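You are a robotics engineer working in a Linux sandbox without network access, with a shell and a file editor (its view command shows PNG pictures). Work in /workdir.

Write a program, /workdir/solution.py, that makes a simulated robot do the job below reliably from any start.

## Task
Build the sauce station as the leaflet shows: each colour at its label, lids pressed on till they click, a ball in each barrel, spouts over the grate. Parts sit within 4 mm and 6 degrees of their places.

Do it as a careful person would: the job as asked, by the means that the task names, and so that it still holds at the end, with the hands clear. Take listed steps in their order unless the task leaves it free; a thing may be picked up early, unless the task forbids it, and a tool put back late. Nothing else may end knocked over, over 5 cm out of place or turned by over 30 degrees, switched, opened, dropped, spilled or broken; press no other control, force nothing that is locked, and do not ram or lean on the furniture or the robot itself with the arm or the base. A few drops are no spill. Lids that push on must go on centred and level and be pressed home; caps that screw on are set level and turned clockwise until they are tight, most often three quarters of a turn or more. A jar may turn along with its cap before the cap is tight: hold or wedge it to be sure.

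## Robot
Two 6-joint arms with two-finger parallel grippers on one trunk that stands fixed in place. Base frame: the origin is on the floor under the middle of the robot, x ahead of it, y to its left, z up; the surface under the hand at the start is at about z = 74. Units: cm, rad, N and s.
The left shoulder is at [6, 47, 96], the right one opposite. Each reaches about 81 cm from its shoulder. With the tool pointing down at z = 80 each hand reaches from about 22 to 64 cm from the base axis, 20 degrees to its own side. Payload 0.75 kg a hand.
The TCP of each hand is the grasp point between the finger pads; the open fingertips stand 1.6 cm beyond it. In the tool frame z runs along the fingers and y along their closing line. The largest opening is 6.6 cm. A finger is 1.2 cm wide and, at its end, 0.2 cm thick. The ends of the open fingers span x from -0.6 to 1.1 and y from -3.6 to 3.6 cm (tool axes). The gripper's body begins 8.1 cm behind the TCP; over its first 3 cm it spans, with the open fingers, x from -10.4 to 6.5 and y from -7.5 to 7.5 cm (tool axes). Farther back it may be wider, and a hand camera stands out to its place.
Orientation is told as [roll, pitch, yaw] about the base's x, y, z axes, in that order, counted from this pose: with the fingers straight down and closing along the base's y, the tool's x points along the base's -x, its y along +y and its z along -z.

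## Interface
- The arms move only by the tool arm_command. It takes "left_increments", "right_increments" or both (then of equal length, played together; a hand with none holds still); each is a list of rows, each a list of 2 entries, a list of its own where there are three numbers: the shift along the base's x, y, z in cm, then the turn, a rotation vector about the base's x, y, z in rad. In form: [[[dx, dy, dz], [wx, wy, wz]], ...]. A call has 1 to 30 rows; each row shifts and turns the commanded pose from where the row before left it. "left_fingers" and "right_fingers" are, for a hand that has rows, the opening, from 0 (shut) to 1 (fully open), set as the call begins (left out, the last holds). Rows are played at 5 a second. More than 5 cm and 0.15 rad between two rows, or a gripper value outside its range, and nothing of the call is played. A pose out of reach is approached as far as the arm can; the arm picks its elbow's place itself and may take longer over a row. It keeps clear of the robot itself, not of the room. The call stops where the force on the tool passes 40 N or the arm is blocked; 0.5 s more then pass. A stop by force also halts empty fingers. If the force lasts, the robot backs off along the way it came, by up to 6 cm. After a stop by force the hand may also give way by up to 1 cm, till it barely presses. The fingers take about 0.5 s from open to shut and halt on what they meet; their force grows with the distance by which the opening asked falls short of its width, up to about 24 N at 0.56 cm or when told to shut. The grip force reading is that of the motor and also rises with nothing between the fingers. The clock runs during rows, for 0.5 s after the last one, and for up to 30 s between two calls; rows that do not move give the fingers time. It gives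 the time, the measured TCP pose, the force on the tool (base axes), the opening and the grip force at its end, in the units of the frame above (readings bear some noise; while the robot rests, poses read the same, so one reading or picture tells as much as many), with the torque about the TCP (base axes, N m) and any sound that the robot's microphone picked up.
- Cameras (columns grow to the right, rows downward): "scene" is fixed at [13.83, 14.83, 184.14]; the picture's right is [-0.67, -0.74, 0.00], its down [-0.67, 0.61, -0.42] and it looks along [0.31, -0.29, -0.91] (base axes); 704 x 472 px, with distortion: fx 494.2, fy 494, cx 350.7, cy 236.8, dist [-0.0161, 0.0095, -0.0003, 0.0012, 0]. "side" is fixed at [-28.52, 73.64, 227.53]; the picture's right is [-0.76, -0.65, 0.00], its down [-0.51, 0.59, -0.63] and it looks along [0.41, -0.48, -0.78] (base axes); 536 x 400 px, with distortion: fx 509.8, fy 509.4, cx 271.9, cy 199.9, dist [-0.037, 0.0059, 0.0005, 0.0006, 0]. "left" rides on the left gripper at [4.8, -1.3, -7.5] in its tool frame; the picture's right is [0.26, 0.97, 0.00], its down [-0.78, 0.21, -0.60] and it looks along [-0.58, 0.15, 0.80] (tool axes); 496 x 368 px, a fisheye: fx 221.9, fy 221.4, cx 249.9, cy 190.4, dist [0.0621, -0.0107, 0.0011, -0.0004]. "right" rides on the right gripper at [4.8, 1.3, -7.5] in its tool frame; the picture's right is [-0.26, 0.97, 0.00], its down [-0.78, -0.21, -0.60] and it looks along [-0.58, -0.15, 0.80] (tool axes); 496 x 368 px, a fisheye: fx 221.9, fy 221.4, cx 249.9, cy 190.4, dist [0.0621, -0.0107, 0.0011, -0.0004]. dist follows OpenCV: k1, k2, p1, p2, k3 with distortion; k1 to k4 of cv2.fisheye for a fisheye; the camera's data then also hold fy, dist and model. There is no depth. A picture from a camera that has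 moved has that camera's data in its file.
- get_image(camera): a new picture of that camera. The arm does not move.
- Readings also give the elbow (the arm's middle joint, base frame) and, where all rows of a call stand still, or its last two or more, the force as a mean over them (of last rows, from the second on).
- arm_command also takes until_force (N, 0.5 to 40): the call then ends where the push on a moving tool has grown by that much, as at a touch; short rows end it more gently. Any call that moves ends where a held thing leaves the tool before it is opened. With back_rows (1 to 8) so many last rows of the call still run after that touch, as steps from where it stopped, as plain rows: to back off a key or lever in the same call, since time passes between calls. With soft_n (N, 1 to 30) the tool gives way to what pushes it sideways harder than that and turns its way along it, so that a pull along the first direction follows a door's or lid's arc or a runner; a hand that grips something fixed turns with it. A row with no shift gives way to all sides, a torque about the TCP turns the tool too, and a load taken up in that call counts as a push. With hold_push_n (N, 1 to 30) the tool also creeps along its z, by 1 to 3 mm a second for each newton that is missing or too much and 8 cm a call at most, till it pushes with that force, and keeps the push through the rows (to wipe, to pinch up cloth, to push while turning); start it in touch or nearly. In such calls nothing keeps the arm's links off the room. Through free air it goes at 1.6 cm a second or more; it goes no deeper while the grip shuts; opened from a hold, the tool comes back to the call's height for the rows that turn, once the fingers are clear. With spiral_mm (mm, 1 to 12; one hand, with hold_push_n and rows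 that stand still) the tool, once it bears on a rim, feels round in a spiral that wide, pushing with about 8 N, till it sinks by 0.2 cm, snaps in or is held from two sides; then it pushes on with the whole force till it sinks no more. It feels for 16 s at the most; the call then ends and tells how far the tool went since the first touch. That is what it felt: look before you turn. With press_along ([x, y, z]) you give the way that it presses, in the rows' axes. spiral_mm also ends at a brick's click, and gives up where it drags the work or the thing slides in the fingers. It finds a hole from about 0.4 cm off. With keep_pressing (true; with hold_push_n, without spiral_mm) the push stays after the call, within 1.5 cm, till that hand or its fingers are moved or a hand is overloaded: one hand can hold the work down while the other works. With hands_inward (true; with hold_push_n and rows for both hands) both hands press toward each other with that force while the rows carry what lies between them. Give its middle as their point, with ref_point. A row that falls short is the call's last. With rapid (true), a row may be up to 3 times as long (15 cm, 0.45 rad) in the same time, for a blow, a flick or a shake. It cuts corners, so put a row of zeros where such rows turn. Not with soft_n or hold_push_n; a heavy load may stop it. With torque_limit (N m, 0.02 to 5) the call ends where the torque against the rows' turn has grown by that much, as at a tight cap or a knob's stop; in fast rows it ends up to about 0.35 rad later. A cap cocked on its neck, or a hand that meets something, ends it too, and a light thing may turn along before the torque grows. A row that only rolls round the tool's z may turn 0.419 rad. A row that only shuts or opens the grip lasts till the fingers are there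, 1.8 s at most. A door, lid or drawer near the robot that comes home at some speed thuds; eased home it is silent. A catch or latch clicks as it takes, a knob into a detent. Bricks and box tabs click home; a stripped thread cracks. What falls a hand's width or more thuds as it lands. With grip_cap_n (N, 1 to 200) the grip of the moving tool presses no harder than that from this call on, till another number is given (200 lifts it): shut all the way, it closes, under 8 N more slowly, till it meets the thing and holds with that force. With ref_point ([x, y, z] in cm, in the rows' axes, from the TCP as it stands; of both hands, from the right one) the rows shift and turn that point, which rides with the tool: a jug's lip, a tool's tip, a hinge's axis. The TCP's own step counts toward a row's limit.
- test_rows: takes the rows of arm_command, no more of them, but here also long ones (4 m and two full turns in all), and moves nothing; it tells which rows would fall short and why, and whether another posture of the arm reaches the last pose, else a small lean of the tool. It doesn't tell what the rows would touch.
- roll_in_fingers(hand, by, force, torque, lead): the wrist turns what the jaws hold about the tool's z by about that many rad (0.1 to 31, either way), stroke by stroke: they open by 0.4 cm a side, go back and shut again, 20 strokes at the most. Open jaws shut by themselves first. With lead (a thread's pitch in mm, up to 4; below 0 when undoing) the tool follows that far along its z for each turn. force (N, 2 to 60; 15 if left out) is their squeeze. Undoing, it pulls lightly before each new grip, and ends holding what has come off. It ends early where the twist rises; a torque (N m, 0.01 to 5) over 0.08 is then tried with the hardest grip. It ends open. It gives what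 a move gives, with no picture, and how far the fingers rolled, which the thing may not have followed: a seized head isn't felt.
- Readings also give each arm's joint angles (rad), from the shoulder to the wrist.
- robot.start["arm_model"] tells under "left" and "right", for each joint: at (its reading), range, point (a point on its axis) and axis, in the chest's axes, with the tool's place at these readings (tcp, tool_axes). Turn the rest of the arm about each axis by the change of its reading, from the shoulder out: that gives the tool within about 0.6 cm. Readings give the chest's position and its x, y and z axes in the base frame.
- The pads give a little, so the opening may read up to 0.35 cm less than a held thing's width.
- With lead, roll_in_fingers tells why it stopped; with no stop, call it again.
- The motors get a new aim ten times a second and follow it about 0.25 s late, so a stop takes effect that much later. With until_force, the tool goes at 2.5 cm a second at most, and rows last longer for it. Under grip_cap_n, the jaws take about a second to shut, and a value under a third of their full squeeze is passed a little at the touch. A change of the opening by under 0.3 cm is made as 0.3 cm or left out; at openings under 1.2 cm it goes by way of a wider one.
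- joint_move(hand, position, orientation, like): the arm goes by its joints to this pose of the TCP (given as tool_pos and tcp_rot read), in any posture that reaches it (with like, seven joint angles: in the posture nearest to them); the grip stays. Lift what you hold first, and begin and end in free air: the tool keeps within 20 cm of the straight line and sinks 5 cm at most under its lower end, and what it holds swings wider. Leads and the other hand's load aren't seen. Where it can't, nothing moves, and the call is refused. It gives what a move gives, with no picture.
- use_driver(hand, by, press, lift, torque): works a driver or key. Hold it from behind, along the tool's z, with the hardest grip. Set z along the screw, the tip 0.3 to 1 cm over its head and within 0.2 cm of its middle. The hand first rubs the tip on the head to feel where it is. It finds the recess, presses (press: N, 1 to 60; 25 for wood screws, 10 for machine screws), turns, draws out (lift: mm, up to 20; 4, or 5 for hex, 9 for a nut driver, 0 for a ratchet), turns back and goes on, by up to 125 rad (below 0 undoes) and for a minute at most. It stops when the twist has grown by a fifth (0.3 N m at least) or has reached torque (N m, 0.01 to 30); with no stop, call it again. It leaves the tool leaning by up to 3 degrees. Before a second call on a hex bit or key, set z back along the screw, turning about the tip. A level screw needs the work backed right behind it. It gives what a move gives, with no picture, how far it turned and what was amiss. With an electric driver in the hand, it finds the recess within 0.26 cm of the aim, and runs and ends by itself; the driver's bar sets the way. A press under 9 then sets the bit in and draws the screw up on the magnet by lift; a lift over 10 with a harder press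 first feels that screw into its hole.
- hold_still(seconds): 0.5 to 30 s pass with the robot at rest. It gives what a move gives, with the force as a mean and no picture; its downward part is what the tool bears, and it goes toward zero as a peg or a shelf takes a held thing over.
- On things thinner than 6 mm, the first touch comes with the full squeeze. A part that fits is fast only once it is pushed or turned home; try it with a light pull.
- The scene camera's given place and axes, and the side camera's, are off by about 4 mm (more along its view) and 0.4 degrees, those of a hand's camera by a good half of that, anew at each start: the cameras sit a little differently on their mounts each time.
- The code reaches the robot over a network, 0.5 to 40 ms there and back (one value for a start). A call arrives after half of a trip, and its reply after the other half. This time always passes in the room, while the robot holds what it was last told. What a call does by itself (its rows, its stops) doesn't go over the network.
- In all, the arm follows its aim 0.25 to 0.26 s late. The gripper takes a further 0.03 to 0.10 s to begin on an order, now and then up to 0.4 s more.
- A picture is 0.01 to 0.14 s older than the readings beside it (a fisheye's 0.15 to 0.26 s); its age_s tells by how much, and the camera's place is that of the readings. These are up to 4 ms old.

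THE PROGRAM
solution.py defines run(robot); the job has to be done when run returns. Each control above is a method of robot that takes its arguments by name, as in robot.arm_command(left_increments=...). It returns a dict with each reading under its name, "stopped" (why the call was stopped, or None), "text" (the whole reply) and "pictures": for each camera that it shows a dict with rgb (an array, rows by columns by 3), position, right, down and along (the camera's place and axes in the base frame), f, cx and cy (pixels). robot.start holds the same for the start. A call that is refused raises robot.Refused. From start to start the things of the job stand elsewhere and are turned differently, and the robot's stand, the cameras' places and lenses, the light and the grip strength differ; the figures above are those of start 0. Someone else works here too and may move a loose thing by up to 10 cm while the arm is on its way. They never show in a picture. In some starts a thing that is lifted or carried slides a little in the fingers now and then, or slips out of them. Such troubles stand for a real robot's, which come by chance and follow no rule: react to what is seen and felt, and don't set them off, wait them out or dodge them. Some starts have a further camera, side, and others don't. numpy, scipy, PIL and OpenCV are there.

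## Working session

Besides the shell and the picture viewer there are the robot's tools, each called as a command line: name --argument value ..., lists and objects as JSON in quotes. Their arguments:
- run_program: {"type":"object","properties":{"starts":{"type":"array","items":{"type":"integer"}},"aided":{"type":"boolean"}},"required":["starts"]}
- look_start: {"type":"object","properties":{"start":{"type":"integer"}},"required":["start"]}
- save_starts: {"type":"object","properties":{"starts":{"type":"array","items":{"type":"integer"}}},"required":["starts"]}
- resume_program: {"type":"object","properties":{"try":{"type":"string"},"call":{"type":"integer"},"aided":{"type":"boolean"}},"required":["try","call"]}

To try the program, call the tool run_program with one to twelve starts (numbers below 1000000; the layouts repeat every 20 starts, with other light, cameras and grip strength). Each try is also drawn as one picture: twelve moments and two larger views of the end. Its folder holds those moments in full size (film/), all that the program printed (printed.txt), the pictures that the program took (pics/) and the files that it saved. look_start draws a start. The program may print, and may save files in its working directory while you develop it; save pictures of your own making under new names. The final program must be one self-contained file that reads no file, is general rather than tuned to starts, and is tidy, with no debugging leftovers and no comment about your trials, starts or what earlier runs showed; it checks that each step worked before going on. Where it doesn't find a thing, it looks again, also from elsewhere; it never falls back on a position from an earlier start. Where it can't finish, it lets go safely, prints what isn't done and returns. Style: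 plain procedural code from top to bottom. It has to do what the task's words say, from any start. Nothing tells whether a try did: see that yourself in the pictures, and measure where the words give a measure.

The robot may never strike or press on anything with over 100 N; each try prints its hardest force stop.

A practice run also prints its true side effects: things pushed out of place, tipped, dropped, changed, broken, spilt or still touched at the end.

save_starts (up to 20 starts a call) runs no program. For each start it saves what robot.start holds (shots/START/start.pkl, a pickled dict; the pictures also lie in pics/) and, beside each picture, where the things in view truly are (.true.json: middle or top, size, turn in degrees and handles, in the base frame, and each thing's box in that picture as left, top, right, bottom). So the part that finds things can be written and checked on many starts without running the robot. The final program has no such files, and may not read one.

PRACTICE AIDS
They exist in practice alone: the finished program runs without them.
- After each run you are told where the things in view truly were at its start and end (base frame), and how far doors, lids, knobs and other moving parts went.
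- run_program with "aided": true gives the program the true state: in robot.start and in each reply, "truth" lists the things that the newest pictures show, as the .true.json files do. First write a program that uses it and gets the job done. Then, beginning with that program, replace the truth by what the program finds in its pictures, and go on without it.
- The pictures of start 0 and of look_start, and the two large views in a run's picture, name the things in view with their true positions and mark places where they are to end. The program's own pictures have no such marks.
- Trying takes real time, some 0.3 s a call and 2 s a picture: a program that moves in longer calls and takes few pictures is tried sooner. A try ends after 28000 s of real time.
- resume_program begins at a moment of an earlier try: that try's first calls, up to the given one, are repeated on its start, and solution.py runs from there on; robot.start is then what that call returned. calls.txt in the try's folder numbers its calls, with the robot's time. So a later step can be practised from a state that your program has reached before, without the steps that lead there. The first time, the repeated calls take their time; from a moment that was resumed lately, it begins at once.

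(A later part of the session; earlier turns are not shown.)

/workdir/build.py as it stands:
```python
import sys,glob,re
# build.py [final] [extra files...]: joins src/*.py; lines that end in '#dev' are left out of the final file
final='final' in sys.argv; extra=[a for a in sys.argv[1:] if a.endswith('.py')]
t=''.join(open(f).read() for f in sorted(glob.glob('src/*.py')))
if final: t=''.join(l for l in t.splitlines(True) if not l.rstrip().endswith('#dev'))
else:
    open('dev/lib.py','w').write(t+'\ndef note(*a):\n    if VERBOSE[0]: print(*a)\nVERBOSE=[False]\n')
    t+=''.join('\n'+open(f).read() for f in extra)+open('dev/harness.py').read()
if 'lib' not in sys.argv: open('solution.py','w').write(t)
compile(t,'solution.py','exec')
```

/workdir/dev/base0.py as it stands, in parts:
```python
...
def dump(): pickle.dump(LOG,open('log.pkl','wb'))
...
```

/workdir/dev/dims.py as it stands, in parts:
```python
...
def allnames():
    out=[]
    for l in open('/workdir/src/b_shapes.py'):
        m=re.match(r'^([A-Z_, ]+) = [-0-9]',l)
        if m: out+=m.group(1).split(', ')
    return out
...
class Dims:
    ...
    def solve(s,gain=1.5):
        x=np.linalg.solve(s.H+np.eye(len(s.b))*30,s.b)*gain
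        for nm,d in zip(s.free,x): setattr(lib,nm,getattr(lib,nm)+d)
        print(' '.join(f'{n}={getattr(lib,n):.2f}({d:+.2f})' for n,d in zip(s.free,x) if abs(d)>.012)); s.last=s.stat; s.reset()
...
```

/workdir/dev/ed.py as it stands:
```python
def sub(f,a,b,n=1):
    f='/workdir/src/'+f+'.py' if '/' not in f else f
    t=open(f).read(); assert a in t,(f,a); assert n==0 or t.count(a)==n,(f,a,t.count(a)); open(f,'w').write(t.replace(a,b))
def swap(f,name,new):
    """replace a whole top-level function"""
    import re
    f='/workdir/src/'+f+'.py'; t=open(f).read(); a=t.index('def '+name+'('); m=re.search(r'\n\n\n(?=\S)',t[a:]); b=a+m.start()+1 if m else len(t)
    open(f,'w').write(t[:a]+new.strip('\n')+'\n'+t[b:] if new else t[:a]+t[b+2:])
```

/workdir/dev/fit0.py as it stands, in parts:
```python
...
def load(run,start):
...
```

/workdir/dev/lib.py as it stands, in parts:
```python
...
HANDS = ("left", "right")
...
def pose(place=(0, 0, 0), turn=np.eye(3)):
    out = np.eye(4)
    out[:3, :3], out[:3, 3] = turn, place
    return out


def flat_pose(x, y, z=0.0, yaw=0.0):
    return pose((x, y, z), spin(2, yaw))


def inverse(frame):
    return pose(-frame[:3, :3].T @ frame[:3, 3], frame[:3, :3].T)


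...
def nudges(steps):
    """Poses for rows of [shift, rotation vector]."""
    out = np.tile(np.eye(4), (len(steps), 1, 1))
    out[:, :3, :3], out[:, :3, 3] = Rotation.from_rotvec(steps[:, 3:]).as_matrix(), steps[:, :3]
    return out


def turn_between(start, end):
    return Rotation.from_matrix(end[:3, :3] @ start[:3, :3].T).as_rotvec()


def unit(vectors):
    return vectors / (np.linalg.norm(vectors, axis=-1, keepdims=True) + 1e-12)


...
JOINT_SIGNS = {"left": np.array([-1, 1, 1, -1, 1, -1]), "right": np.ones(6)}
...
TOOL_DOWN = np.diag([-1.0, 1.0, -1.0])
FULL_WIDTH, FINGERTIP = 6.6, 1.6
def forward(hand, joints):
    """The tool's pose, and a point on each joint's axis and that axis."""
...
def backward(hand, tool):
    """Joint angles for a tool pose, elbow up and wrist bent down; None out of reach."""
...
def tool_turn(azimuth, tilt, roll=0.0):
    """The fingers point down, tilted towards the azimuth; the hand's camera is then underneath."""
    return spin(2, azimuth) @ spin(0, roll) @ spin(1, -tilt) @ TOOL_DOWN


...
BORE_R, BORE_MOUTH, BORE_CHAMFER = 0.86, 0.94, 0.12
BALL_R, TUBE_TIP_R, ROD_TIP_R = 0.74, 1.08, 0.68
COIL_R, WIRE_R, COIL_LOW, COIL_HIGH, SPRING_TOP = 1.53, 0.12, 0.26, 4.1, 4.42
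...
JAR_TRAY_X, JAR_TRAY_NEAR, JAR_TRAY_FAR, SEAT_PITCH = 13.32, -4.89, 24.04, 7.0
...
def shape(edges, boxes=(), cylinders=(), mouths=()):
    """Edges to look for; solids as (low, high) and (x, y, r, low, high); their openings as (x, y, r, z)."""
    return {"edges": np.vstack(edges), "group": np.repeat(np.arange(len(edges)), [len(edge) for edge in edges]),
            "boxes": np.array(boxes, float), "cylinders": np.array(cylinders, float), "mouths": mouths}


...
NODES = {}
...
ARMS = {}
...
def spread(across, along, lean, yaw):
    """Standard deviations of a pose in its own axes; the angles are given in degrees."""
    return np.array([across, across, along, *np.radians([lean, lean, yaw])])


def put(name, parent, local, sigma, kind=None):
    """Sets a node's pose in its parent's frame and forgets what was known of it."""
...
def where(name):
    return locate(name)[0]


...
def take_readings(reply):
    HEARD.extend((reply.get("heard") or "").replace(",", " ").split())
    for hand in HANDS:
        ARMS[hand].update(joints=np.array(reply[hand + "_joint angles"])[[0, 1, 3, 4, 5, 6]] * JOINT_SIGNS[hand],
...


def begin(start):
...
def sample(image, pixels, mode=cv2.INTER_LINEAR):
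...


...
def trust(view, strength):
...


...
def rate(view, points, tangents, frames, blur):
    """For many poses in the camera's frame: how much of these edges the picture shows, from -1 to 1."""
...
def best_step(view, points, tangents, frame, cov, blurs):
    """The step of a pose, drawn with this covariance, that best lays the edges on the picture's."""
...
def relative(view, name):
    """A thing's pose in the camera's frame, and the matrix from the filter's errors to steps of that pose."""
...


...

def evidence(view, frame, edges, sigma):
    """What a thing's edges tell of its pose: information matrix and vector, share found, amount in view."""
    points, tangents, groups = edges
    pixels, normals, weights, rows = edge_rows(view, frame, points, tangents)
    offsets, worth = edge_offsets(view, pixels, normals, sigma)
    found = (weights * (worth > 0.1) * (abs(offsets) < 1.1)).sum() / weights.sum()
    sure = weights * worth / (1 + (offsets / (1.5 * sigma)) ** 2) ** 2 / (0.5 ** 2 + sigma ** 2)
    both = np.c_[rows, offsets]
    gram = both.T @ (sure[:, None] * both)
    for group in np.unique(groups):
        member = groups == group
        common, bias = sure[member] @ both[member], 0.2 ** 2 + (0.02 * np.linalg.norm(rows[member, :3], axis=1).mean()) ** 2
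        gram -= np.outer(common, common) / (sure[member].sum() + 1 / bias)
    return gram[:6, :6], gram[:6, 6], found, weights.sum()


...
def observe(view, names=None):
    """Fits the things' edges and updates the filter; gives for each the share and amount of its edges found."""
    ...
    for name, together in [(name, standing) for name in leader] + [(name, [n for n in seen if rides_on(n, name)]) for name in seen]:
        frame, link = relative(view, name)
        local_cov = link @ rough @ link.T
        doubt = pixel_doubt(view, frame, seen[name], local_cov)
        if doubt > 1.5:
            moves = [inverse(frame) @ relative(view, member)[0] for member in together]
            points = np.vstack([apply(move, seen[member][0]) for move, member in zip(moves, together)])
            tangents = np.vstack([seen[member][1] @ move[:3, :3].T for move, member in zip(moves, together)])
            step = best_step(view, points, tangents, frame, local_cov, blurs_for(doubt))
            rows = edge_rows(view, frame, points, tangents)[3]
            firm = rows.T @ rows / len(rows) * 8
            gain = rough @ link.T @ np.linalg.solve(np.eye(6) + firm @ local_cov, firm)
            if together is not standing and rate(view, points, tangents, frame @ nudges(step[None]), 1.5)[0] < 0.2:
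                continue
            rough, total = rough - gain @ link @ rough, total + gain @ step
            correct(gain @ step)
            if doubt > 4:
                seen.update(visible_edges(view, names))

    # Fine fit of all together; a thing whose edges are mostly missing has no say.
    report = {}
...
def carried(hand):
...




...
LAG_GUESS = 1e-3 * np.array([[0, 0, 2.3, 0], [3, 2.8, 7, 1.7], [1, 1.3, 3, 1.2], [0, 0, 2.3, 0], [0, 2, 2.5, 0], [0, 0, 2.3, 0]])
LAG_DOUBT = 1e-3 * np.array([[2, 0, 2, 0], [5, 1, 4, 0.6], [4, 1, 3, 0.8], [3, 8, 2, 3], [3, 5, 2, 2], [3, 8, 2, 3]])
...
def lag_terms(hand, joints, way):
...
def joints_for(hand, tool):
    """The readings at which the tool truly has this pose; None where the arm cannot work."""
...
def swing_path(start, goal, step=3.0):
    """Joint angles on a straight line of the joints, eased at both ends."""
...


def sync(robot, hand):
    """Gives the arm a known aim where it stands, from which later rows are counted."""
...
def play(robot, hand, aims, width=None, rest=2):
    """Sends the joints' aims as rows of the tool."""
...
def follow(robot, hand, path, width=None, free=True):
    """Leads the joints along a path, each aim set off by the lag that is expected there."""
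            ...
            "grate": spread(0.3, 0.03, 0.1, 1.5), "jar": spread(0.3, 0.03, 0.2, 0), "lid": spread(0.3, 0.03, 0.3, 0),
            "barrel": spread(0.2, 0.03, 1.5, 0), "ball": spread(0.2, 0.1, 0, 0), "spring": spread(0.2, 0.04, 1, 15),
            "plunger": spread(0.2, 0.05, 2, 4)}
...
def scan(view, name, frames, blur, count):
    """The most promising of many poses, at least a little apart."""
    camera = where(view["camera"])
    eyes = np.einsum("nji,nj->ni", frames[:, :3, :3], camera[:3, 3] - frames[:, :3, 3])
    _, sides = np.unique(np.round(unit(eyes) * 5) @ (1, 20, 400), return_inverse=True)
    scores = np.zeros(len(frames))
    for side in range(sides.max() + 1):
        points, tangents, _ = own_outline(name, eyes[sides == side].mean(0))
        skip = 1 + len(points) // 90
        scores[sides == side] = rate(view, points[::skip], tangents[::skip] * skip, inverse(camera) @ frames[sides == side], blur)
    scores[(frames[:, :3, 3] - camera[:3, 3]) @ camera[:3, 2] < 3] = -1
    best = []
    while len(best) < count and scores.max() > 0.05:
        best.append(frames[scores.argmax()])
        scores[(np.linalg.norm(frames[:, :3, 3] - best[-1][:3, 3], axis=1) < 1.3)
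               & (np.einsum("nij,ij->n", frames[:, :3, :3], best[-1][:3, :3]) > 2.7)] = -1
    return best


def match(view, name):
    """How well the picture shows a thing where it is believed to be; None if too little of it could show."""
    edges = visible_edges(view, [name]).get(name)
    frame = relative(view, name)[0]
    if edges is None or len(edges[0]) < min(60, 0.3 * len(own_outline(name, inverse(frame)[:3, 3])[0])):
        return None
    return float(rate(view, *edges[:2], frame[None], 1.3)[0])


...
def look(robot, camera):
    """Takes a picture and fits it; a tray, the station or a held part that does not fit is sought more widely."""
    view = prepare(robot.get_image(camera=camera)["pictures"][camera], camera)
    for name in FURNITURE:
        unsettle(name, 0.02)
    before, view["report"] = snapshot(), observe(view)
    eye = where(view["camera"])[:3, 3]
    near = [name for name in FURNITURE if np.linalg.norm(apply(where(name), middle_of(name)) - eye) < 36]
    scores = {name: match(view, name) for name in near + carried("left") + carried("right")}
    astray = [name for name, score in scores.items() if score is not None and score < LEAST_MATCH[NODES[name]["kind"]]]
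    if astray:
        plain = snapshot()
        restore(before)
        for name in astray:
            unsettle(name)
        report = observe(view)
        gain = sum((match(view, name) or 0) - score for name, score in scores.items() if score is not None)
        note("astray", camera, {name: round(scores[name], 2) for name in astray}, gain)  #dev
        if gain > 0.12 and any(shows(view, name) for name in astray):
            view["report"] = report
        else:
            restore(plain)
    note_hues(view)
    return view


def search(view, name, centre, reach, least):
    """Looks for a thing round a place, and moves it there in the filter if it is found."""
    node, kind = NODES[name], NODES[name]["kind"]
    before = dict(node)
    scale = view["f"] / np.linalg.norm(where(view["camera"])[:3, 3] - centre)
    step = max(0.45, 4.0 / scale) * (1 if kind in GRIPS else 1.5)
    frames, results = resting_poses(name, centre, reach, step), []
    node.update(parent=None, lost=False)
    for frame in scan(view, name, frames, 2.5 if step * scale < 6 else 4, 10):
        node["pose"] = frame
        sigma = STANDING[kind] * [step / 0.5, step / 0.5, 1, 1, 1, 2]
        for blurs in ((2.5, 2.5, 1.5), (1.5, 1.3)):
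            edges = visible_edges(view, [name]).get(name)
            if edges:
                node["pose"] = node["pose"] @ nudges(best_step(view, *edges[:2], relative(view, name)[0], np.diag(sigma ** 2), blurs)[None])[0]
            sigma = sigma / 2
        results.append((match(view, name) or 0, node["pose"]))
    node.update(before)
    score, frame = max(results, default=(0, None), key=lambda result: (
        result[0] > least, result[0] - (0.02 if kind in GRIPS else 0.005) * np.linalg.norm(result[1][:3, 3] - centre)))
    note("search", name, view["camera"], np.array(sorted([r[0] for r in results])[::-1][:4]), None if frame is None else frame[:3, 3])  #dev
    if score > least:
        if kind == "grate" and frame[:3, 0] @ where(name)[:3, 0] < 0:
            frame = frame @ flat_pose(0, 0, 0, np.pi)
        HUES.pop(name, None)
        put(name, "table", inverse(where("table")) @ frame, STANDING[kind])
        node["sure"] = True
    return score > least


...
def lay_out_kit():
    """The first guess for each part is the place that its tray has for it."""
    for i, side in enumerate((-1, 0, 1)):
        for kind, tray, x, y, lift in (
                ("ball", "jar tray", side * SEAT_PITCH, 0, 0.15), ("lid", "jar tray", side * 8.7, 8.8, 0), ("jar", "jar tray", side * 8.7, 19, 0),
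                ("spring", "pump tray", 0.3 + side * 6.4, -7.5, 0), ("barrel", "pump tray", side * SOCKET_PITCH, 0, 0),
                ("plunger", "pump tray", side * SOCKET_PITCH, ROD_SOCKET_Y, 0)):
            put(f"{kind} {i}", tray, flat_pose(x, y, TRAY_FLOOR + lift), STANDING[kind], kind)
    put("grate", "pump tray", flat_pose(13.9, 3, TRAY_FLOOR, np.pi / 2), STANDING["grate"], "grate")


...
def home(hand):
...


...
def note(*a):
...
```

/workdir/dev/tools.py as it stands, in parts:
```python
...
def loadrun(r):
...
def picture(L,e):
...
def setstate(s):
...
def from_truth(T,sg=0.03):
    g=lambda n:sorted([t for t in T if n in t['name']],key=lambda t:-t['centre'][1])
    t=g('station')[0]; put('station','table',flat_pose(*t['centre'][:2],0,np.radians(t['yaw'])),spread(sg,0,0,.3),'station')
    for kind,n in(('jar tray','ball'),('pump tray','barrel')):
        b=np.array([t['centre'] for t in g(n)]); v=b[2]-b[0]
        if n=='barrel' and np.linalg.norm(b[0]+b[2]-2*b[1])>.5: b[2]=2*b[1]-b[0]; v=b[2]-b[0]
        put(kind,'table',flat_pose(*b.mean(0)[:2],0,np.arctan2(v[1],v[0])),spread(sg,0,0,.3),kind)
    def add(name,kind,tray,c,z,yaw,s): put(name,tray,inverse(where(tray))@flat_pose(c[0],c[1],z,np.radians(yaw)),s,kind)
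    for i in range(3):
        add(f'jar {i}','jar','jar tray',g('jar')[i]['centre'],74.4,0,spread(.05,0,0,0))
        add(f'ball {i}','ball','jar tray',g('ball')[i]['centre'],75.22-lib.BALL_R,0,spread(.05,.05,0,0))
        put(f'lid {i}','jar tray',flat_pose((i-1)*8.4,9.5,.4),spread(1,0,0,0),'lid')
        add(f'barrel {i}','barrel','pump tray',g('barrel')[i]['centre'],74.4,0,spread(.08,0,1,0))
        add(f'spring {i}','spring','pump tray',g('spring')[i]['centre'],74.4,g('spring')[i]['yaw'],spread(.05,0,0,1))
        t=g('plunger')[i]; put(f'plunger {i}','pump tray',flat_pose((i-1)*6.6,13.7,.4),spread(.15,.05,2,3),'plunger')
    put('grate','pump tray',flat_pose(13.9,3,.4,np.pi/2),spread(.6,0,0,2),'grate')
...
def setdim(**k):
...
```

View /workdir/tmp/a.png

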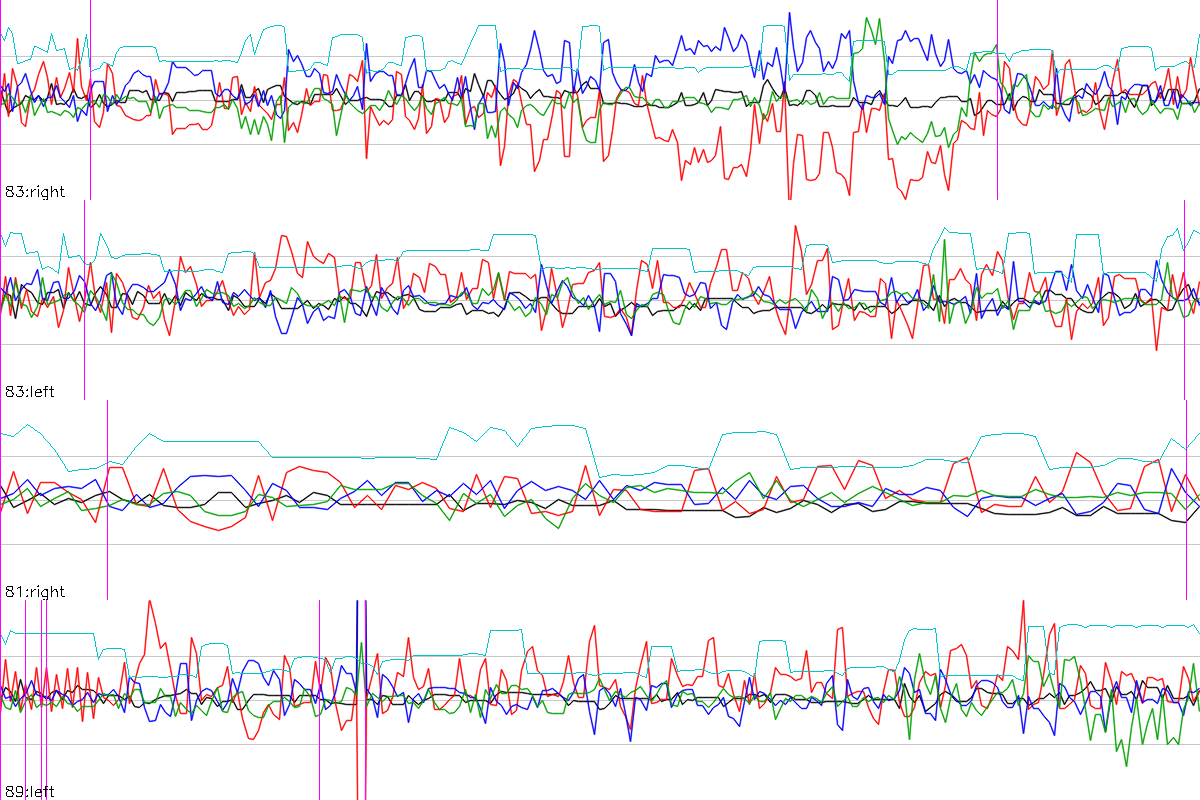

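```bash
cd /workdir && cat > dev/x_noise.py <<'E'
def jump(robot, hand, aim):
    ARMS[hand]["aim"] = aim
    tool = forward(hand, aim)[0]
    r = robot.joint_move(hand=hand, position=tool[:3, 3].tolist(), orientation=Rotation.from_matrix(tool[:3, :3] @ TOOL_DOWN).as_euler("xyz").tolist(),
                         like=np.insert(aim * JOINT_SIGNS[hand], 2, 0).tolist())
    take_readings(r)
    return r
def run(robot):
    begin(robot.start)
    for hand in HANDS:
        sync(robot, hand)
        follow(robot, hand, swing_path(ARMS[hand]["joints"], home(hand)), FULL_WIDTH)
    h = "right"; arm = ARMS[h]
    P = joints_for(h, pose((46, 0, 97), tool_turn(0.9, 0.5)))
    follow(robot, h, swing_path(arm["joints"], P))
    rng = np.random.default_rng(1); base = arm["aim"].copy(); base[1] = P[1] - 0.034
    def out(tag, q0, a0): note(tag, "daim", 1e3 * (arm["aim"] - a0), "dq", 1e3 * (arm["joints"] - q0), "lag", 1e3 * (arm["joints"] - arm["aim"]))
    steps = [base + s * np.array([6, 0, 14, 8, 8, 8]) * 1e-3 for s in (1, -1) * 6]
    for tag in ("jump", "row1", "row6", "tiny", "shoulder", "shoulder6", "shoulderjump"):
        jump(robot, h, base)
        for k, aim in enumerate(steps):
            q0, a0 = arm["joints"], arm["aim"]
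            if tag.startswith("shoulder"): aim = aim + np.array([0, 0.025, 0, 0, 0, 0]) * (-1) ** k
            if tag == "tiny": aim = base + k * np.array([1, 0, 2, 1, 1, 1]) * 1e-3
            if tag.endswith("jump"): jump(robot, h, aim)
            else: play(robot, h, np.linspace(arm["aim"], aim, 7 if tag[-1] == "6" else 2)[1:])
            out(tag, q0, a0)
E
python build.py dev/x_noise.py
```

```text
(no output)
```

run_program --starts '[83]'

```text
start 83: the program ran to its end; ended at 143 s after 98 calls; force stops 0; side effects: none; picture: runs/012_start83/film.png
truly, at the start (base frame, cm): sauce station middle [53.5, -4.0, 77.3], turned 84.0 degrees; brown sauce jar middle [60.5, 18.4, 79.4], turned -90.0 degrees; pump barrel middle [44.9, -24.5, 80.4], turned -90.0 degrees; valve ball middle [41.5, 34.1, 75.2], turned -90.0 degrees; pump spring middle [37.4, -25.0, 76.6], turned -90.0 degrees; brown plunger middle [55.6, -37.6, 79.1], turned -90.0 degrees; yellow sauce jar middle [60.5, 35.8, 79.4], turned -90.0 degrees; pump barrel middle [45.0, -31.1, 80.4], turned -90.0 degrees; valve ball middle [41.5, 27.1, 75.2], turned -90.0 degrees; pump spring middle [37.5, -31.4, 76.6], turned -90.0 degrees; yellow plunger middle [55.5, -24.4, 79.1], turned -90.0 degrees; red sauce jar middle [60.5, 27.1, 79.4], turned -90.0 degrees; pump barrel middle [45.0, -37.7, 80.4], turned -90.0 degrees; valve ball middle [41.5, 20.1, 75.2], turned -90.0 degrees; pump spring middle [37.5, -37.8, 76.6], turned -90.0 degrees; red plunger middle [55.6, -31.0, 79.1], turned -90.0 degrees
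truly, at the end (base frame, cm): sauce station middle [53.5, -4.0, 77.3], turned 84.0 degrees; brown sauce jar middle [60.5, 18.4, 79.4], turned -90.0 degrees; pump barrel middle [44.9, -24.5, 80.4], turned -90.0 degrees; valve ball middle [41.5, 34.1, 75.2], turned -90.0 degrees; pump spring middle [37.4, -25.0, 76.6], turned -90.0 degrees; brown plunger middle [55.6, -37.6, 79.1], turned -90.0 degrees; yellow sauce jar middle [60.5, 35.8, 79.4], turned -90.0 degrees; pump barrel middle [45.0, -31.1, 80.4], turned -90.0 degrees; valve ball middle [41.5, 27.1, 75.2], turned -90.0 degrees; pump spring middle [37.5, -31.4, 76.6], turned -90.0 degrees; yellow plunger middle [55.5, -24.4, 79.1], turned -90.0 degrees; red sauce jar middle [60.5, 27.1, 79.4], turned -90.0 degrees; pump barrel middle [45.0, -37.7, 80.4], turned -90.0 degrees; valve ball middle [41.5, 20.1, 75.2], turned -90.0 degrees; pump spring middle [37.5, -37.8, 76.6], turned -90.0 degrees; red plunger middle [55.6, -31.0, 79.1], turned -90.0 degrees
calls 98 real 44 cpu 1
```

```bash
cd /workdir && for t in jump row1 row6 tiny shoulder shoulder6 shoulderjump; do echo $t; grep "\] $t daim" runs/012_start83/notes.txt | python3 -c "
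import sys,re
o=[]
for l in sys.stdin:
    g=[[round(float(x)) for x in s.split()] for s in re.findall(r'\[([-\d. ]+)\]',l)[1:]]
    o.append(str(g[2]).replace(',',''))
print(' '.join(o))"; done; sed -n '12,16p;24,27p' runs/012_start83/calls.txt | cut -c1-120
```

```text
jump
[-3 35 -1 -3 0 -3] [2 35 18 6 3 -3] [-1 35 -1 -10 -4 2] [4 35 15 0 9 -1] [-3 35 -1 -7 0 1] [2 35 6 6 16 -3] [-3 35 -1 -3 1 -1] [2 33 18 2 3 8] [-3 33 -3 -7 -2 -1] [2 33 11 0 12 -1] [-5 33 -12 -2 5 -10] [2 33 15 4 7 1]
row1
[-5 33 -7 -2 10 -6] [0 33 11 0 7 1] [-5 33 0 0 0 -6] [4 33 4 4 10 4] [0 33 -13 -2 5 1] [4 31 9 -1 7 8] [0 31 2 -9 -2 2] [0 31 -5 4 16 -4] [-1 31 -10 -9 3 1] [-2 31 6 6 9 -8] [-5 31 -13 -9 10 -1] [0 31 1 4 17 -4]
row6
[-5 31 2 5 1 -12] [2 30 4 4 12 -1] [-3 30 0 0 5 -6] [0 30 11 4 -2 -1] [-3 30 6 0 0 -5] [4 30 11 -3 9 4] [-5 28 2 -3 -4 -3] [4 28 21 -3 0 10] [-3 28 0 0 0 -3] [4 28 16 -1 2 6] [-3 28 2 -5 -2 -1] [2 28 -3 6 16 -3]
tiny
[-4 28 -3 3 4 -11] [-5 28 0 2 3 -12] [-4 28 2 3 0 -11] [-5 28 0 2 -1 -12] [-5 26 3 1 -2 -9] [-6 26 1 1 1 -10] [-5 26 8 0 -2 -10] [-6 26 6 1 1 -7] [-3 26 5 0 0 -6] [-4 26 3 -1 -1 -6] [-2 26 10 -2 -4 -3] [-3 26 8 -1 2 -4]
shoulder
[-5 5 2 2 1 -8] [-3 48 13 4 3 -8] [-10 12 -8 0 1 -15] [-2 49 15 6 7 -4] [-5 1 9 -2 1 -10] [0 41 16 2 12 -1] [-1 3 11 -2 1 -3] [0 44 16 6 9 -1] [-3 3 0 0 1 -5] [5 39 25 -3 7 8] [-5 -4 13 2 0 -5] [-3 46 -1 2 14 -3]
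shoulder6
[-3 8 -7 -5 5 1] [2 49 9 -1 7 -1] [-3 5 6 2 -2 -6] [4 53 8 -1 9 3] [-1 10 2 -7 -2 -5] [4 56 2 2 10 4] [-5 13 -13 2 8 -5] [4 51 6 -1 14 10] [0 12 -3 -5 5 2] [2 49 13 2 3 -4] [-3 6 0 -3 0 -1] [2 49 13 2 7 -3]
shoulderjump
[-3 8 -1 -2 0 -3] [4 49 16 -3 7 8] [-5 8 -5 0 1 -5] [4 53 9 -1 12 8] [-3 8 -3 -7 0 1] [5 51 13 -7 9 4] [-3 5 0 -7 1 1] [0 51 16 7 7 -1] [-7 10 -7 5 0 -12] [4 53 11 2 9 3] [-3 6 0 -3 -2 -6] [2 51 15 2 3 3]
12 31.2 s joint_move
13 32.0 s joint_move
14 32.7 s joint_move
15 33.5 s joint_move
16 34.3 s joint_move
24 41.5 s arm_command
25 42.6 s arm_command
26 43.7 s arm_command
27 44.9 s arm_command
```

```bash
cd /workdir && cat > tmp/s3.py <<'E'
import sys; sys.path.insert(0,'dev')
from tools import *
from scipy.spatial.transform import Rotation as Rot
D=[]
for r in ['011_start%d'%s for s in(81,82,83,89,95,99)]+['010_start%d'%s for s in (60,67,74,78)]:
    L=loadrun('runs/'+r)
    for h in HANDS:
        seq=[]; prev=None
        for e in L['log']:
            if e['name']=='joint_move' and e['args']['hand']==h: seq.append(None); prev=e['state'][h]['aim']; continue
            if e['name']!='arm_command' or h+'_increments' not in e['args']: continue
            rows=np.array(e['args'][h+'_increments']); aim=e['state'][h]['aim']
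            q=np.array(e['reply'][h+'_joint angles'])[[0,1,3,4,5,6]]*JOINT_SIGNS[h]; q0=e['state'][h]['joints']
            if abs(rows).max()==0: continue
            T=forward(h,prev)[0]; A=[prev]
            for s,w in rows:
                T=pose(T[:3,3]+s,Rot.from_rotvec(w).as_matrix()@T[:3,:3]); b=backward(h,T); A.append(A[-1] if b is None else b)
            A=np.array(A); prev=A[-1]
            if e['reply']['stopped']: continue
            d=np.diff(A,axis=0); way=np.zeros(6); run_=np.zeros(6)
            for x in d:
                m=abs(x)>1e-5; run_=np.where(m&(np.sign(x)!=way),0,run_)+x; way=np.where(m,np.sign(x),way)
            seq.append(dict(q=q,q0=q0,aim=A[-1],aim0=A[0],way=way,run=run_,rest=len(rows)>=2 and abs(rows[-2:]).max()==0,call=e['call'],n=len(rows),mono=(abs(run_-(A[-1]-A[0]))<1e-4)))
        D.append((r,h,seq))
pickle.dump(D,open('tmp/lag.pkl','wb')); print([len(d[2]) for d in D])
# noise against step size, from low-friction joints that keep sliding the same way
X=[]
for r,h,seq in D:
    for a,b in zip(seq,seq[1:]):
        if a and b and a['rest'] and b['rest']:
            T0,T1=forward(h,b['aim0'])[0],forward(h,b['aim'])[0]; s=np.linalg.norm((T1-T0)[:3,3]); w=np.linalg.norm(turn_between(T0,T1))
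            X.append(np.r_[s,w,b['n'],1e3*((b['q']-b['aim'])-(a['q']-a['aim']))])
X=np.array(X); mad=lambda x:1.48*np.median(abs(x),0)
for lo,hi in((0,.05),(.05,.1),(.1,.2),(.2,.4),(.4,.8),(.8,1.6),(1.6,3.2),(3.2,8),(8,99)):
    m=(X[:,0]>lo)&(X[:,0]<=hi); print(lo,hi,m.sum(),np.median(X[m,1]).round(3),mad(X[m,3:]),X[m,3:].std(0))
E
./py tmp/s3.py
```

```text
[218, 97, 226, 231, 238, 302, 228, 262, 179, 239, 228, 166, 110, 85, 207, 178, 109, 71, 83, 38]
0 0.05 79 0.001 [0.08 0.86 1.16 0.38 0.58 0.25] [0.79 1.42 3.15 1.55 2.64 1.66]
0.05 0.1 45 0.004 [0.35 1.41 2.69 1.75 3.31 2.39] [0.97 1.93 3.97 2.79 4.21 3.81]
0.1 0.2 63 0.007 [0.51 2.06 1.91 3.3  5.2  3.58] [1.58 2.11 4.07 3.84 4.9  4.37]
0.2 0.4 87 0.007 [4.63 2.72 4.45 3.05 4.59 3.18] [ 3.47 11.28  6.98  3.4   6.09  4.23]
0.4 0.8 177 0.012 [ 2.33  3.38 16.23  3.03  5.58  3.36] [ 2.67 12.64 11.3   3.79  5.08  4.54]
0.8 1.6 185 0.02 [ 2.42 16.65 10.79  3.82  5.96  4.34] [ 2.98 17.58 10.57  4.82  6.68  5.87]
1.6 3.2 616 0.018 [ 1.89 16.51  7.98  4.2   6.26  4.62] [ 2.43 26.12  9.63  4.86  7.03  5.86]
3.2 8 760 0.039 [ 2.65 49.15 10.86  4.55  7.59  6.07] [ 2.75 31.73 11.23  5.78  7.83  7.14]
8 99 441 0.246 [ 3.7  31.15 17.3   5.28  9.08  6.79] [ 3.98 26.36 13.95  8.06  8.63  8.96]
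```

```bash
cd /workdir && cat > tmp/s4.py <<'E'
import sys; sys.path.insert(0,'dev')
from tools import *
D=pickle.load(open('tmp/lag.pkl','rb'))
def jac(h,q):
    T,p,a=forward(h,q); return np.c_[np.cross(a,T[:3,3]-p),a].T
def evaluate(mode,**k):
    E=[];S=[]
    for r,h,seq in D:
        x=np.r_[LAG_GUESS.ravel(),np.zeros(6)]; P=np.diag(np.r_[LAG_DOUBT.ravel(),np.zeros(6)]**2); lag=LAG_GUESS.copy(); cov=np.array([np.diag(r**2) for r in LAG_DOUBT])
        for e in seq:
            if e is None:
                x[24:]=0; P[24:]=0; P[:,24:]=0; P[24:,24:]=np.diag(np.repeat([.07,.004],3)**2); continue
            dist=40*np.linalg.norm(e['q']-e['q0']); way=e['way']
            ok=(way!=0)&np.where(e['mono'],(e['q']-e['q0'])*way>2e-3,abs(e['run'])>np.array([8,55,25,8,8,8])*1e-3)&e['rest']
            terms=lag_terms(h,e['q'],way); z=e['q']-e['aim']
            step=np.linalg.norm(jac(h,e['q'])[:3]@(e['aim']-e['aim0']))
            if mode=='old':
                cov[:,0,0]+=(k['a']+k['b']*min(dist,20))**2; err=z-(terms*lag).sum(1)
                for j in np.nonzero(ok)[0]:
                    l=cov[j]@terms[j]; g=l/(terms[j]@l+k['r']**2); lag[j]+=g*np.clip(err[j],-.015,.015); cov[j]-=np.outer(g,l)
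            else:
                H=np.zeros((6,30)); Ji=np.linalg.inv(jac(h,e['q'])); H[:,24:]=Ji
                for j in range(6): H[j,4*j:4*j+4]=terms[j]
                f=min(1,step/.3); P[24:,24:]+=np.diag(np.repeat([k['p'],k['w']],3)**2)*f*f
                i=np.arange(0,24,4); P[i,i]+=(k['b']*min(dist,20))**2
                err=z-H@x
                if ok.any():
                    Hh=H[ok]; R=np.diag((k['r']*np.array([1,1.5,1.5,1,1,1]))[ok]**2)+Ji[ok]@np.diag(np.repeat([k['np'],k['nw']],3)**2)@Ji[ok].T
                    Sx=Hh@P@Hh.T+R; m=err[ok]@np.linalg.solve(Sx,err[ok]); Sx=Sx*max(1,m/(3*ok.sum())); K=P@Hh.T@np.linalg.inv(Sx); x=x+K@err[ok]; P=P-K@Hh@P
            if ok.any():
                E.append(np.where(ok,err,np.nan)); d=jac(h,e['q'])@(err*ok); S.append([dist,np.hypot(*(d[:2]+np.cross(d[3:],(0,0,-3))[:2])),abs(d[2])])
    E=np.array(E)*1e3;S=np.array(S); near=S[:,0]<6
    print(mode,k,'near',np.nanmedian(abs(E[near]),0)*1.48,'xy',np.percentile(S[near,1],[50,90]),'z',np.percentile(S[near,2],[50,90]),'far xy',np.percentile(S[~near,1],[50,90]),np.percentile(S[~near,2],[50,90]))
np.set_printoptions(precision=3)
evaluate('old',a=3e-4,b=1e-4,r=1.5e-3); evaluate('old',a=1e-3,b=1e-4,r=1.5e-3); evaluate('old',a=3e-3,b=1e-4,r=1.5e-3);evaluate('old',a=3e-4,b=1e-4,r=4e-3)
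for k in (dict(p=.05,w=.003,np=0,nw=0),dict(p=.02,w=.001,np=.04,nw=.003),dict(p=.008,w=.0005,np=.05,nw=.004),dict(p=.003,w=.0002,np=.05,nw=.004)): evaluate('new',b=2e-5,r=1e-3,**k)
E
./py tmp/s4.py
```

```text
old {'a': 0.0003, 'b': 0.0001, 'r': 0.0015} near [1.919 3.484 5.664 3.908 5.491 5.202] xy [0.093 0.261] z [0.098 0.406] far xy [0.123 0.258] [0.094 0.322]
old {'a': 0.001, 'b': 0.0001, 'r': 0.0015} near [2.048 3.671 5.927 4.214 5.856 5.468] xy [0.093 0.285] z [0.099 0.438] far xy [0.129 0.26 ] [0.099 0.337]
old {'a': 0.003, 'b': 0.0001, 'r': 0.0015} near [2.128 3.637 6.203 4.44  6.11  5.592] xy [0.099 0.291] z [0.1   0.452] far xy [0.133 0.271] [0.103 0.323]
old {'a': 0.0003, 'b': 0.0001, 'r': 0.004} near [1.783 3.477 5.51  3.939 5.248 5.001] xy [0.089 0.254] z [0.096 0.382] far xy [0.115 0.237] [0.089 0.303]
new {'b': 2e-05, 'r': 0.001, 'p': 0.05, 'w': 0.003, 'np': 0, 'nw': 0} near [2.063 3.602 6.437 4.378 6.486 5.444] xy [0.087 0.231] z [0.086 0.357] far xy [0.102 0.2  ] [0.075 0.234]
new {'b': 2e-05, 'r': 0.001, 'p': 0.02, 'w': 0.001, 'np': 0.04, 'nw': 0.003} near [1.801 3.07  5.265 3.792 5.304 4.644] xy [0.08  0.217] z [0.078 0.332] far xy [0.093 0.185] [0.071 0.217]
new {'b': 2e-05, 'r': 0.001, 'p': 0.008, 'w': 0.0005, 'np': 0.05, 'nw': 0.004} near [1.777 3.073 5.2   3.753 5.173 4.39 ] xy [0.082 0.214] z [0.082 0.34 ] far xy [0.091 0.187] [0.072 0.216]
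new {'b': 2e-05, 'r': 0.001, 'p': 0.003, 'w': 0.0002, 'np': 0.05, 'nw': 0.004} near [1.739 3.23  5.334 3.923 5.077 4.485] xy [0.084 0.221] z [0.083 0.351] far xy [0.09 0.19] [0.071 0.215]
```

```bash
cd /workdir && cat > dev/slips.py <<'E'
from tools import *
for d in sorted(glob.glob('/workdir/runs/0*')):
    if os.path.basename(d)[:3]<sys.argv[1] or not os.path.exists(d+'/log.pkl'): continue
    try: log=pickle.load(open(d+'/log.pkl','rb'))['log']
    except Exception: continue
    notes=open(d+'/notes.txt').read().splitlines(); z={}; out=[]; n=0
    for e in log:
        if e['name']!='arm_command': continue
        h='left' if 'left_increments' in e['args'] else 'right'; r=e['reply']
        if e['args'].get(h+'_fingers')==0 and r[h+'_gripper_width']>1: z[h]=(np.array(r[h+'_tool_pos']),r['time'],r[h+'_gripper_width']); n+=1
        if r['stopped'] and 'left the tool' in r['stopped']: out.append(f"{e['call']} w{z[h][2]} d{np.array(r[h+'_tool_pos'])-z[h][0]} t{r['time']-z[h][1]:.1f} {r['stopped'][11:17]} {r.get('heard')}")
    print(os.path.basename(d),'grips',n,out)
E
./py dev/slips.py 008
```

```text
008_start23 grips 0 []
008_start26 grips 0 []
008_start27 grips 0 []
008_start29 grips 0 []
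008_start31 grips 0 []
008_start33 grips 0 []
008_start36 grips 0 []
008_start38 grips 0 []
009_start38 grips 17 ['30 w4.93 d[-0.17  0.04  7.16] t3.8 row 4  None', '362 w2.26 d[ 0.05 -0.13  4.37] t2.3 row 7  None']
009_start58 grips 16 ['206 w5.59 d[  4.18 -15.13   5.82] t25.1 row 13 None', '548 w3.23 d[ 0.04 -0.2   4.54] t2.1 row 6  None']
010_start60 grips 6 ['158 w5.26 d[ 0.25  0.05 14.13] t14.0 row 7  None']
010_start67 grips 5 []
010_start74 grips 5 []
010_start78 grips 5 []
011_start81 grips 14 ['497 w1.63 d[-0.12 -0.07  5.3 ] t2.3 row 7  None', '553 w1.65 d[-0.01 -0.03  2.52] t1.7 row 4  None']
011_start82 grips 11 []
011_start83 grips 20 ['818 w3.43 d[ 0.06 -0.14  5.96] t2.4 row 8  None']
011_start89 grips 13 ['360 w5.33 d[-0.06  0.02  5.87] t2.8 row 9  None', '377 w5.29 d[ 0.28  0.04 13.81] t9.2 row 7  None']
011_start95 grips 11 []
011_start99 grips 11 []
012_start83 grips 0 []
```

```bash
cd /workdir
cat > tmp/e2.py <<'E'
import sys; sys.path.insert(0,'dev')
from ed import *
swap('d_vision','prepare','''def with_edges(view, image):
    """The view with this smoothed picture, its noise and a map of its edges' directions."""
    grid = np.dstack(np.meshgrid(np.arange(image.shape[1]), np.arange(image.shape[0]))).astype(np.float32)
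    gx, gy = cv2.Sobel(image, -1, 1, 0, scale=0.125), cv2.Sobel(image, -1, 0, 1, scale=0.125)
    doubled = np.dstack([(gx * gx - gy * gy).sum(2), (2 * gx * gy).sum(2)])
    strength = np.sqrt(np.hypot(doubled[..., 0], doubled[..., 1])) + 1e-6
    angle = np.arctan2(doubled[..., 1], doubled[..., 0]) / 2
    across = np.dstack([np.cos(angle), np.sin(angle)])
    crest = (strength >= sample(strength, grid + across)) & (strength > sample(strength, grid - across))
    view = dict(view, image=image, maps={}, noise=max(0.7, float(np.percentile(strength[view["usable"] > 0], 40))))
    view["edges"] = doubled * (crest * view["usable"] * trust(view, strength) / strength ** 2)[..., None].astype(np.float32)
    return view


def prepare(picture, camera):
    rgb = picture["rgb"].astype(np.float32) + 8
    usable = np.zeros(rgb.shape[:2], np.uint8)
    usable[4:-4, 4:-4] = 1
    if picture["model"] == "fisheye":
        rows, columns = np.indices(usable.shape)
        usable[np.hypot(columns - picture["cx"], rows - picture["cy"]) > 1.1 * picture["f"]] = 0
    view = dict(picture, camera=camera + " camera", dist=[float(k) for k in picture["dist"]], usable=usable)
    return with_edges(view, cv2.GaussianBlur(16 * np.sqrt(rgb), (0, 0), 0.7))


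def layer(view, name):
    """The picture in which to look for a thing: a loose ball stands out best by its hue alone."""
    if NODES[name]["kind"] != "ball" or NODES[name]["parent"] in HANDS:
        return view
    if "hues" not in view:
        logs = np.log(cv2.GaussianBlur(view["rgb"].astype(np.float32) + 8, (0, 0), 1.0))
        view["hues"] = with_edges(view, 400 * (logs - logs.mean(2, keepdims=True)))
    return view["hues"]
''')
sub('d_vision','step = best_step(view, points, tangents, frame, local_cov','step = best_step(layer(view, name), points, tangents, frame, local_cov')
sub('d_vision','and rate(view, points, tangents, frame @ nudges','and rate(layer(view, name), points, tangents, frame @ nudges')
sub('d_vision','evidence(view, frame, edges, sigma)\n            report','evidence(layer(view, name), frame, edges, sigma)\n            report')
sub('f_search','scores[sides == side] = rate(view, points[::skip], tangents[::skip] * skip, inverse(camera) @ frames[sides == side], blur)',
 'scores[sides == side] = rate(layer(view, name), points[::skip], tangents[::skip] * skip, inverse(camera) @ frames[sides == side], blur)')
sub('f_search','return float(rate(view, *edges[:2]','return float(rate(layer(view, name), *edges[:2]')
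sub('f_search','''                node["pose"] = node["pose"] @ nudges(best_step(view, *edges[:2], relative(view, name)[0], np.diag(sigma ** 2), blurs)[None])[0]
''','''                change = best_step(layer(view, name), *edges[:2], relative(view, name)[0], np.diag(sigma ** 2), blurs)
                node["pose"] = node["pose"] @ nudges(change[None])[0]
''')
sub('f_search','for name in near + carried("left") + carried("right")}','for name in near + carried("left") + carried("right") if NODES[name]["kind"] != "ball"}')
sub('f_search','side * SEAT_PITCH, 0, 0.15)','side * SEAT_PITCH, 0, 0.07)')
sub('f_search','"ball": spread(0.2, 0.1, 0, 0)','"ball": spread(0.2, 0.05, 0, 0)')
sub('b_shapes','BALL_R, TUBE_TIP_R, ROD_TIP_R = 0.74,','BALL_R, TUBE_TIP_R, ROD_TIP_R = 0.75,')
E
./py tmp/e2.py && python build.py lib && cat > tmp/b2.py <<'E'
import sys; sys.path.insert(0,'dev')
from tools import *
import lib
if len(sys.argv)>1: setdim(BALL_R=float(sys.argv[1]))
R=[];F=[]
for r in ('81','82','83','89','95','99'):
    L=loadrun('runs/011_start'+r); n=0
    for e in L['log']:
        if e['name']!='get_image' or e['args']['camera']=='scene' or 'ball 0' not in e['state']['NODES']: continue
        T=[np.array(t['centre']) for t in e['reply']['truth'] if 'ball' in t['name'] and t['centre'][2]<75.5]
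        setstate(e['state']); cam=where(e['args']['camera']+' camera')
        T=[t for t in T if np.linalg.norm(t-cam[:3,3])<42 and unit(t-cam[:3,3])@cam[:3,2]>.65]
        if not T: continue
        n+=1
        if n%2: continue
        v=picture(L,e)
        for i in range(3): NODES[f'ball {i}']['lost']=True
        observe(v)
        for i,t in enumerate(T):
            put(f'ball {i}','table',flat_pose(t[0],t[1],.47),spread(.5,.05,0,0)); 
        observe(v,[f'ball {i}' for i in range(len(T))])
        for i,t in enumerate(T):
            m=match(v,f'ball {i}')
            if m is not None: R.append([int(r),e['call'],np.linalg.norm(t-cam[:3,3]),m,*(where(f'ball {i}')[:3,3]+(0,0,.75)-t)])
        if n%6==0:
            put('ball 2','table',flat_pose(0,0,.47),spread(.5,.05,0,0)) if len(T)<3 else None
            if len(T)<3:
                for i in range(len(T)): NODES[f'ball {i}']['sure']=True
                if search(v,'ball 2',T[0],14,0): F.append([int(r),e['call'],match(v,'ball 2'),*where('ball 2')[:3,3],min(np.linalg.norm(where('ball 2')[:2,3]-t['centre'][:2]) for t in e['reply']['truth'] if 'ball' in t['name'])])
R=np.array(R); print(len(R))
for lo,hi in((0,15),(15,20),(20,27),(27,35),(35,43)):
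    m=(R[:,2]>lo)&(R[:,2]<=hi); print(lo,m.sum(),np.percentile(R[m,3],[0,5,25,50,90]),np.median(R[m,4:],0),R[m,4:].std(0))
print(R[R[:,3]<.4][:,:4].round(2).tolist()); print(np.array(F).round(2).tolist())
E
time ./py tmp/b2.py
```

```text
183
0 25 [0.48 0.52 0.59 0.61 0.68] [-0.11  0.23 -0.02] [0.41 0.22 0.06]
15 34 [0.04 0.48 0.52 0.55 0.61] [-0.18  0.21 -0.01] [0.37 0.28 0.05]
20 21 [0.41 0.44 0.48 0.52 0.61] [0.41 0.06 0.03] [0.4  0.17 0.04]
27 53 [0.34 0.39 0.5  0.57 0.64] [0.21 0.17 0.02] [0.31 0.27 0.05]
35 50 [0.17 0.22 0.46 0.52 0.6 ] [ 0.04  0.17 -0.  ] [0.39 0.25 0.05]
[[81.0, 470.0, 19.05, 0.04], [82.0, 269.0, 41.1, 0.37], [82.0, 663.0, 31.86, 0.34], [82.0, 663.0, 34.57, 0.38], [83.0, 129.0, 32.7, 0.36], [83.0, 139.0, 32.72, 0.39], [89.0, 488.0, 36.15, 0.21], [89.0, 495.0, 36.19, 0.23], [89.0, 503.0, 36.23, 0.23], [95.0, 274.0, 32.5, 0.39], [99.0, 585.0, 37.32, 0.18], [99.0, 592.0, 37.4, 0.17]]
[[81.0, 176.0, 0.28, 38.03, 11.98, 73.9, 7.91], [81.0, 344.0, 0.39, 37.48, 12.02, 73.96, 7.66], [81.0, 398.0, 0.26, 30.53, 37.86, 74.39, 6.32], [81.0, 422.0, 0.3, 30.49, 37.73, 74.33, 6.32], [81.0, 456.0, 0.29, 30.57, 38.45, 74.38, 6.79], [81.0, 494.0, 0.31, 30.9, 14.11, 74.34, 12.86], [81.0, 522.0, 0.22, 35.02, 33.63, 74.35, 4.78], [81.0, 547.0, 0.21, 35.88, 32.93, 74.35, 4.03], [82.0, 76.0, 0.44, 35.56, 8.4, 74.44, 7.19], [82.0, 145.0, 0.11, 48.85, 6.3, 73.99, 12.02], [82.0, 213.0, 0.32, 44.83, 8.57, 74.42, 8.06], [82.0, 264.0, 0.24, 34.92, 9.38, 74.38, 7.09], [82.0, 375.0, 0.61, 47.88, 15.76, 74.3, 8.35], [82.0, 540.0, 0.58, 39.46, 28.72, 74.34, 0.39], [82.0, 584.0, 0.56, 39.37, 21.62, 74.33, 0.43], [82.0, 658.0, 0.27, 45.75, 36.83, 73.9, 13.95], [82.0, 689.0, 0.32, 64.18, 33.55, 73.9, 1.6], [83.0, 149.0, 0.41, 41.07, 27.78, 74.34, 0.81], [83.0, 306.0, 0.22, 37.29,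 17.14, 74.43, 5.14], [83.0, 552.0, 0.37, 46.55, 30.5, 74.49, 6.03], [89.0, 69.0, 0.28, 27.59, 4.68, 74.38, 6.67], [89.0, 228.0, 0.31, 27.75, 4.57, 74.41, 6.64], [89.0, 346.0, 0.54, 33.85, 23.93, 74.35, 0.7], [89.0, 402.0, 0.24, 28.0, 4.99, 73.99, 6.16], [89.0, 424.0, 0.66, 33.94, 23.51, 74.42, 0.64], [89.0, 495.0, 0.31, 28.24, 4.06, 74.42, 6.73], [89.0, 544.0, 0.57, 35.37, -4.05, 80.61, 13.91], [89.0, 639.0, 0.65, 37.12, -0.79, 80.56, 11.4], [89.0, 652.0, 0.55, 33.31, 16.47, 74.45, 0.61], [89.0, 668.0, 0.37, 20.04, 10.96, 74.03, 9.79], [89.0, 721.0, 0.26, 18.2, 8.51, 74.07, 10.34], [95.0, 37.0, 0.3, 45.45, 21.08, 74.48, 7.77], [95.0, 567.0, 0.26, 44.17, 11.09, 74.01, 8.64], [95.0, 624.0, 0.28, 33.03, 35.76, 74.44, 6.26], [99.0, 107.0, 0.31, 35.4, 14.22, 74.27, 6.64], [99.0, 504.0, 0.55, 39.0, 26.82, 74.35, 1.01], [99.0, 547.0, 0.31, 42.24, 13.84, 74.39, 5.89], [99.0, 601.0, 0.19, 39.46, 10.52, 73.99, 10.08], [99.0, 621.0, 0.32, 45.19, 9.09, 73.98, 4.67]]
real	1m7.078s
user	1m52.641s
sys	0m0.659s
```

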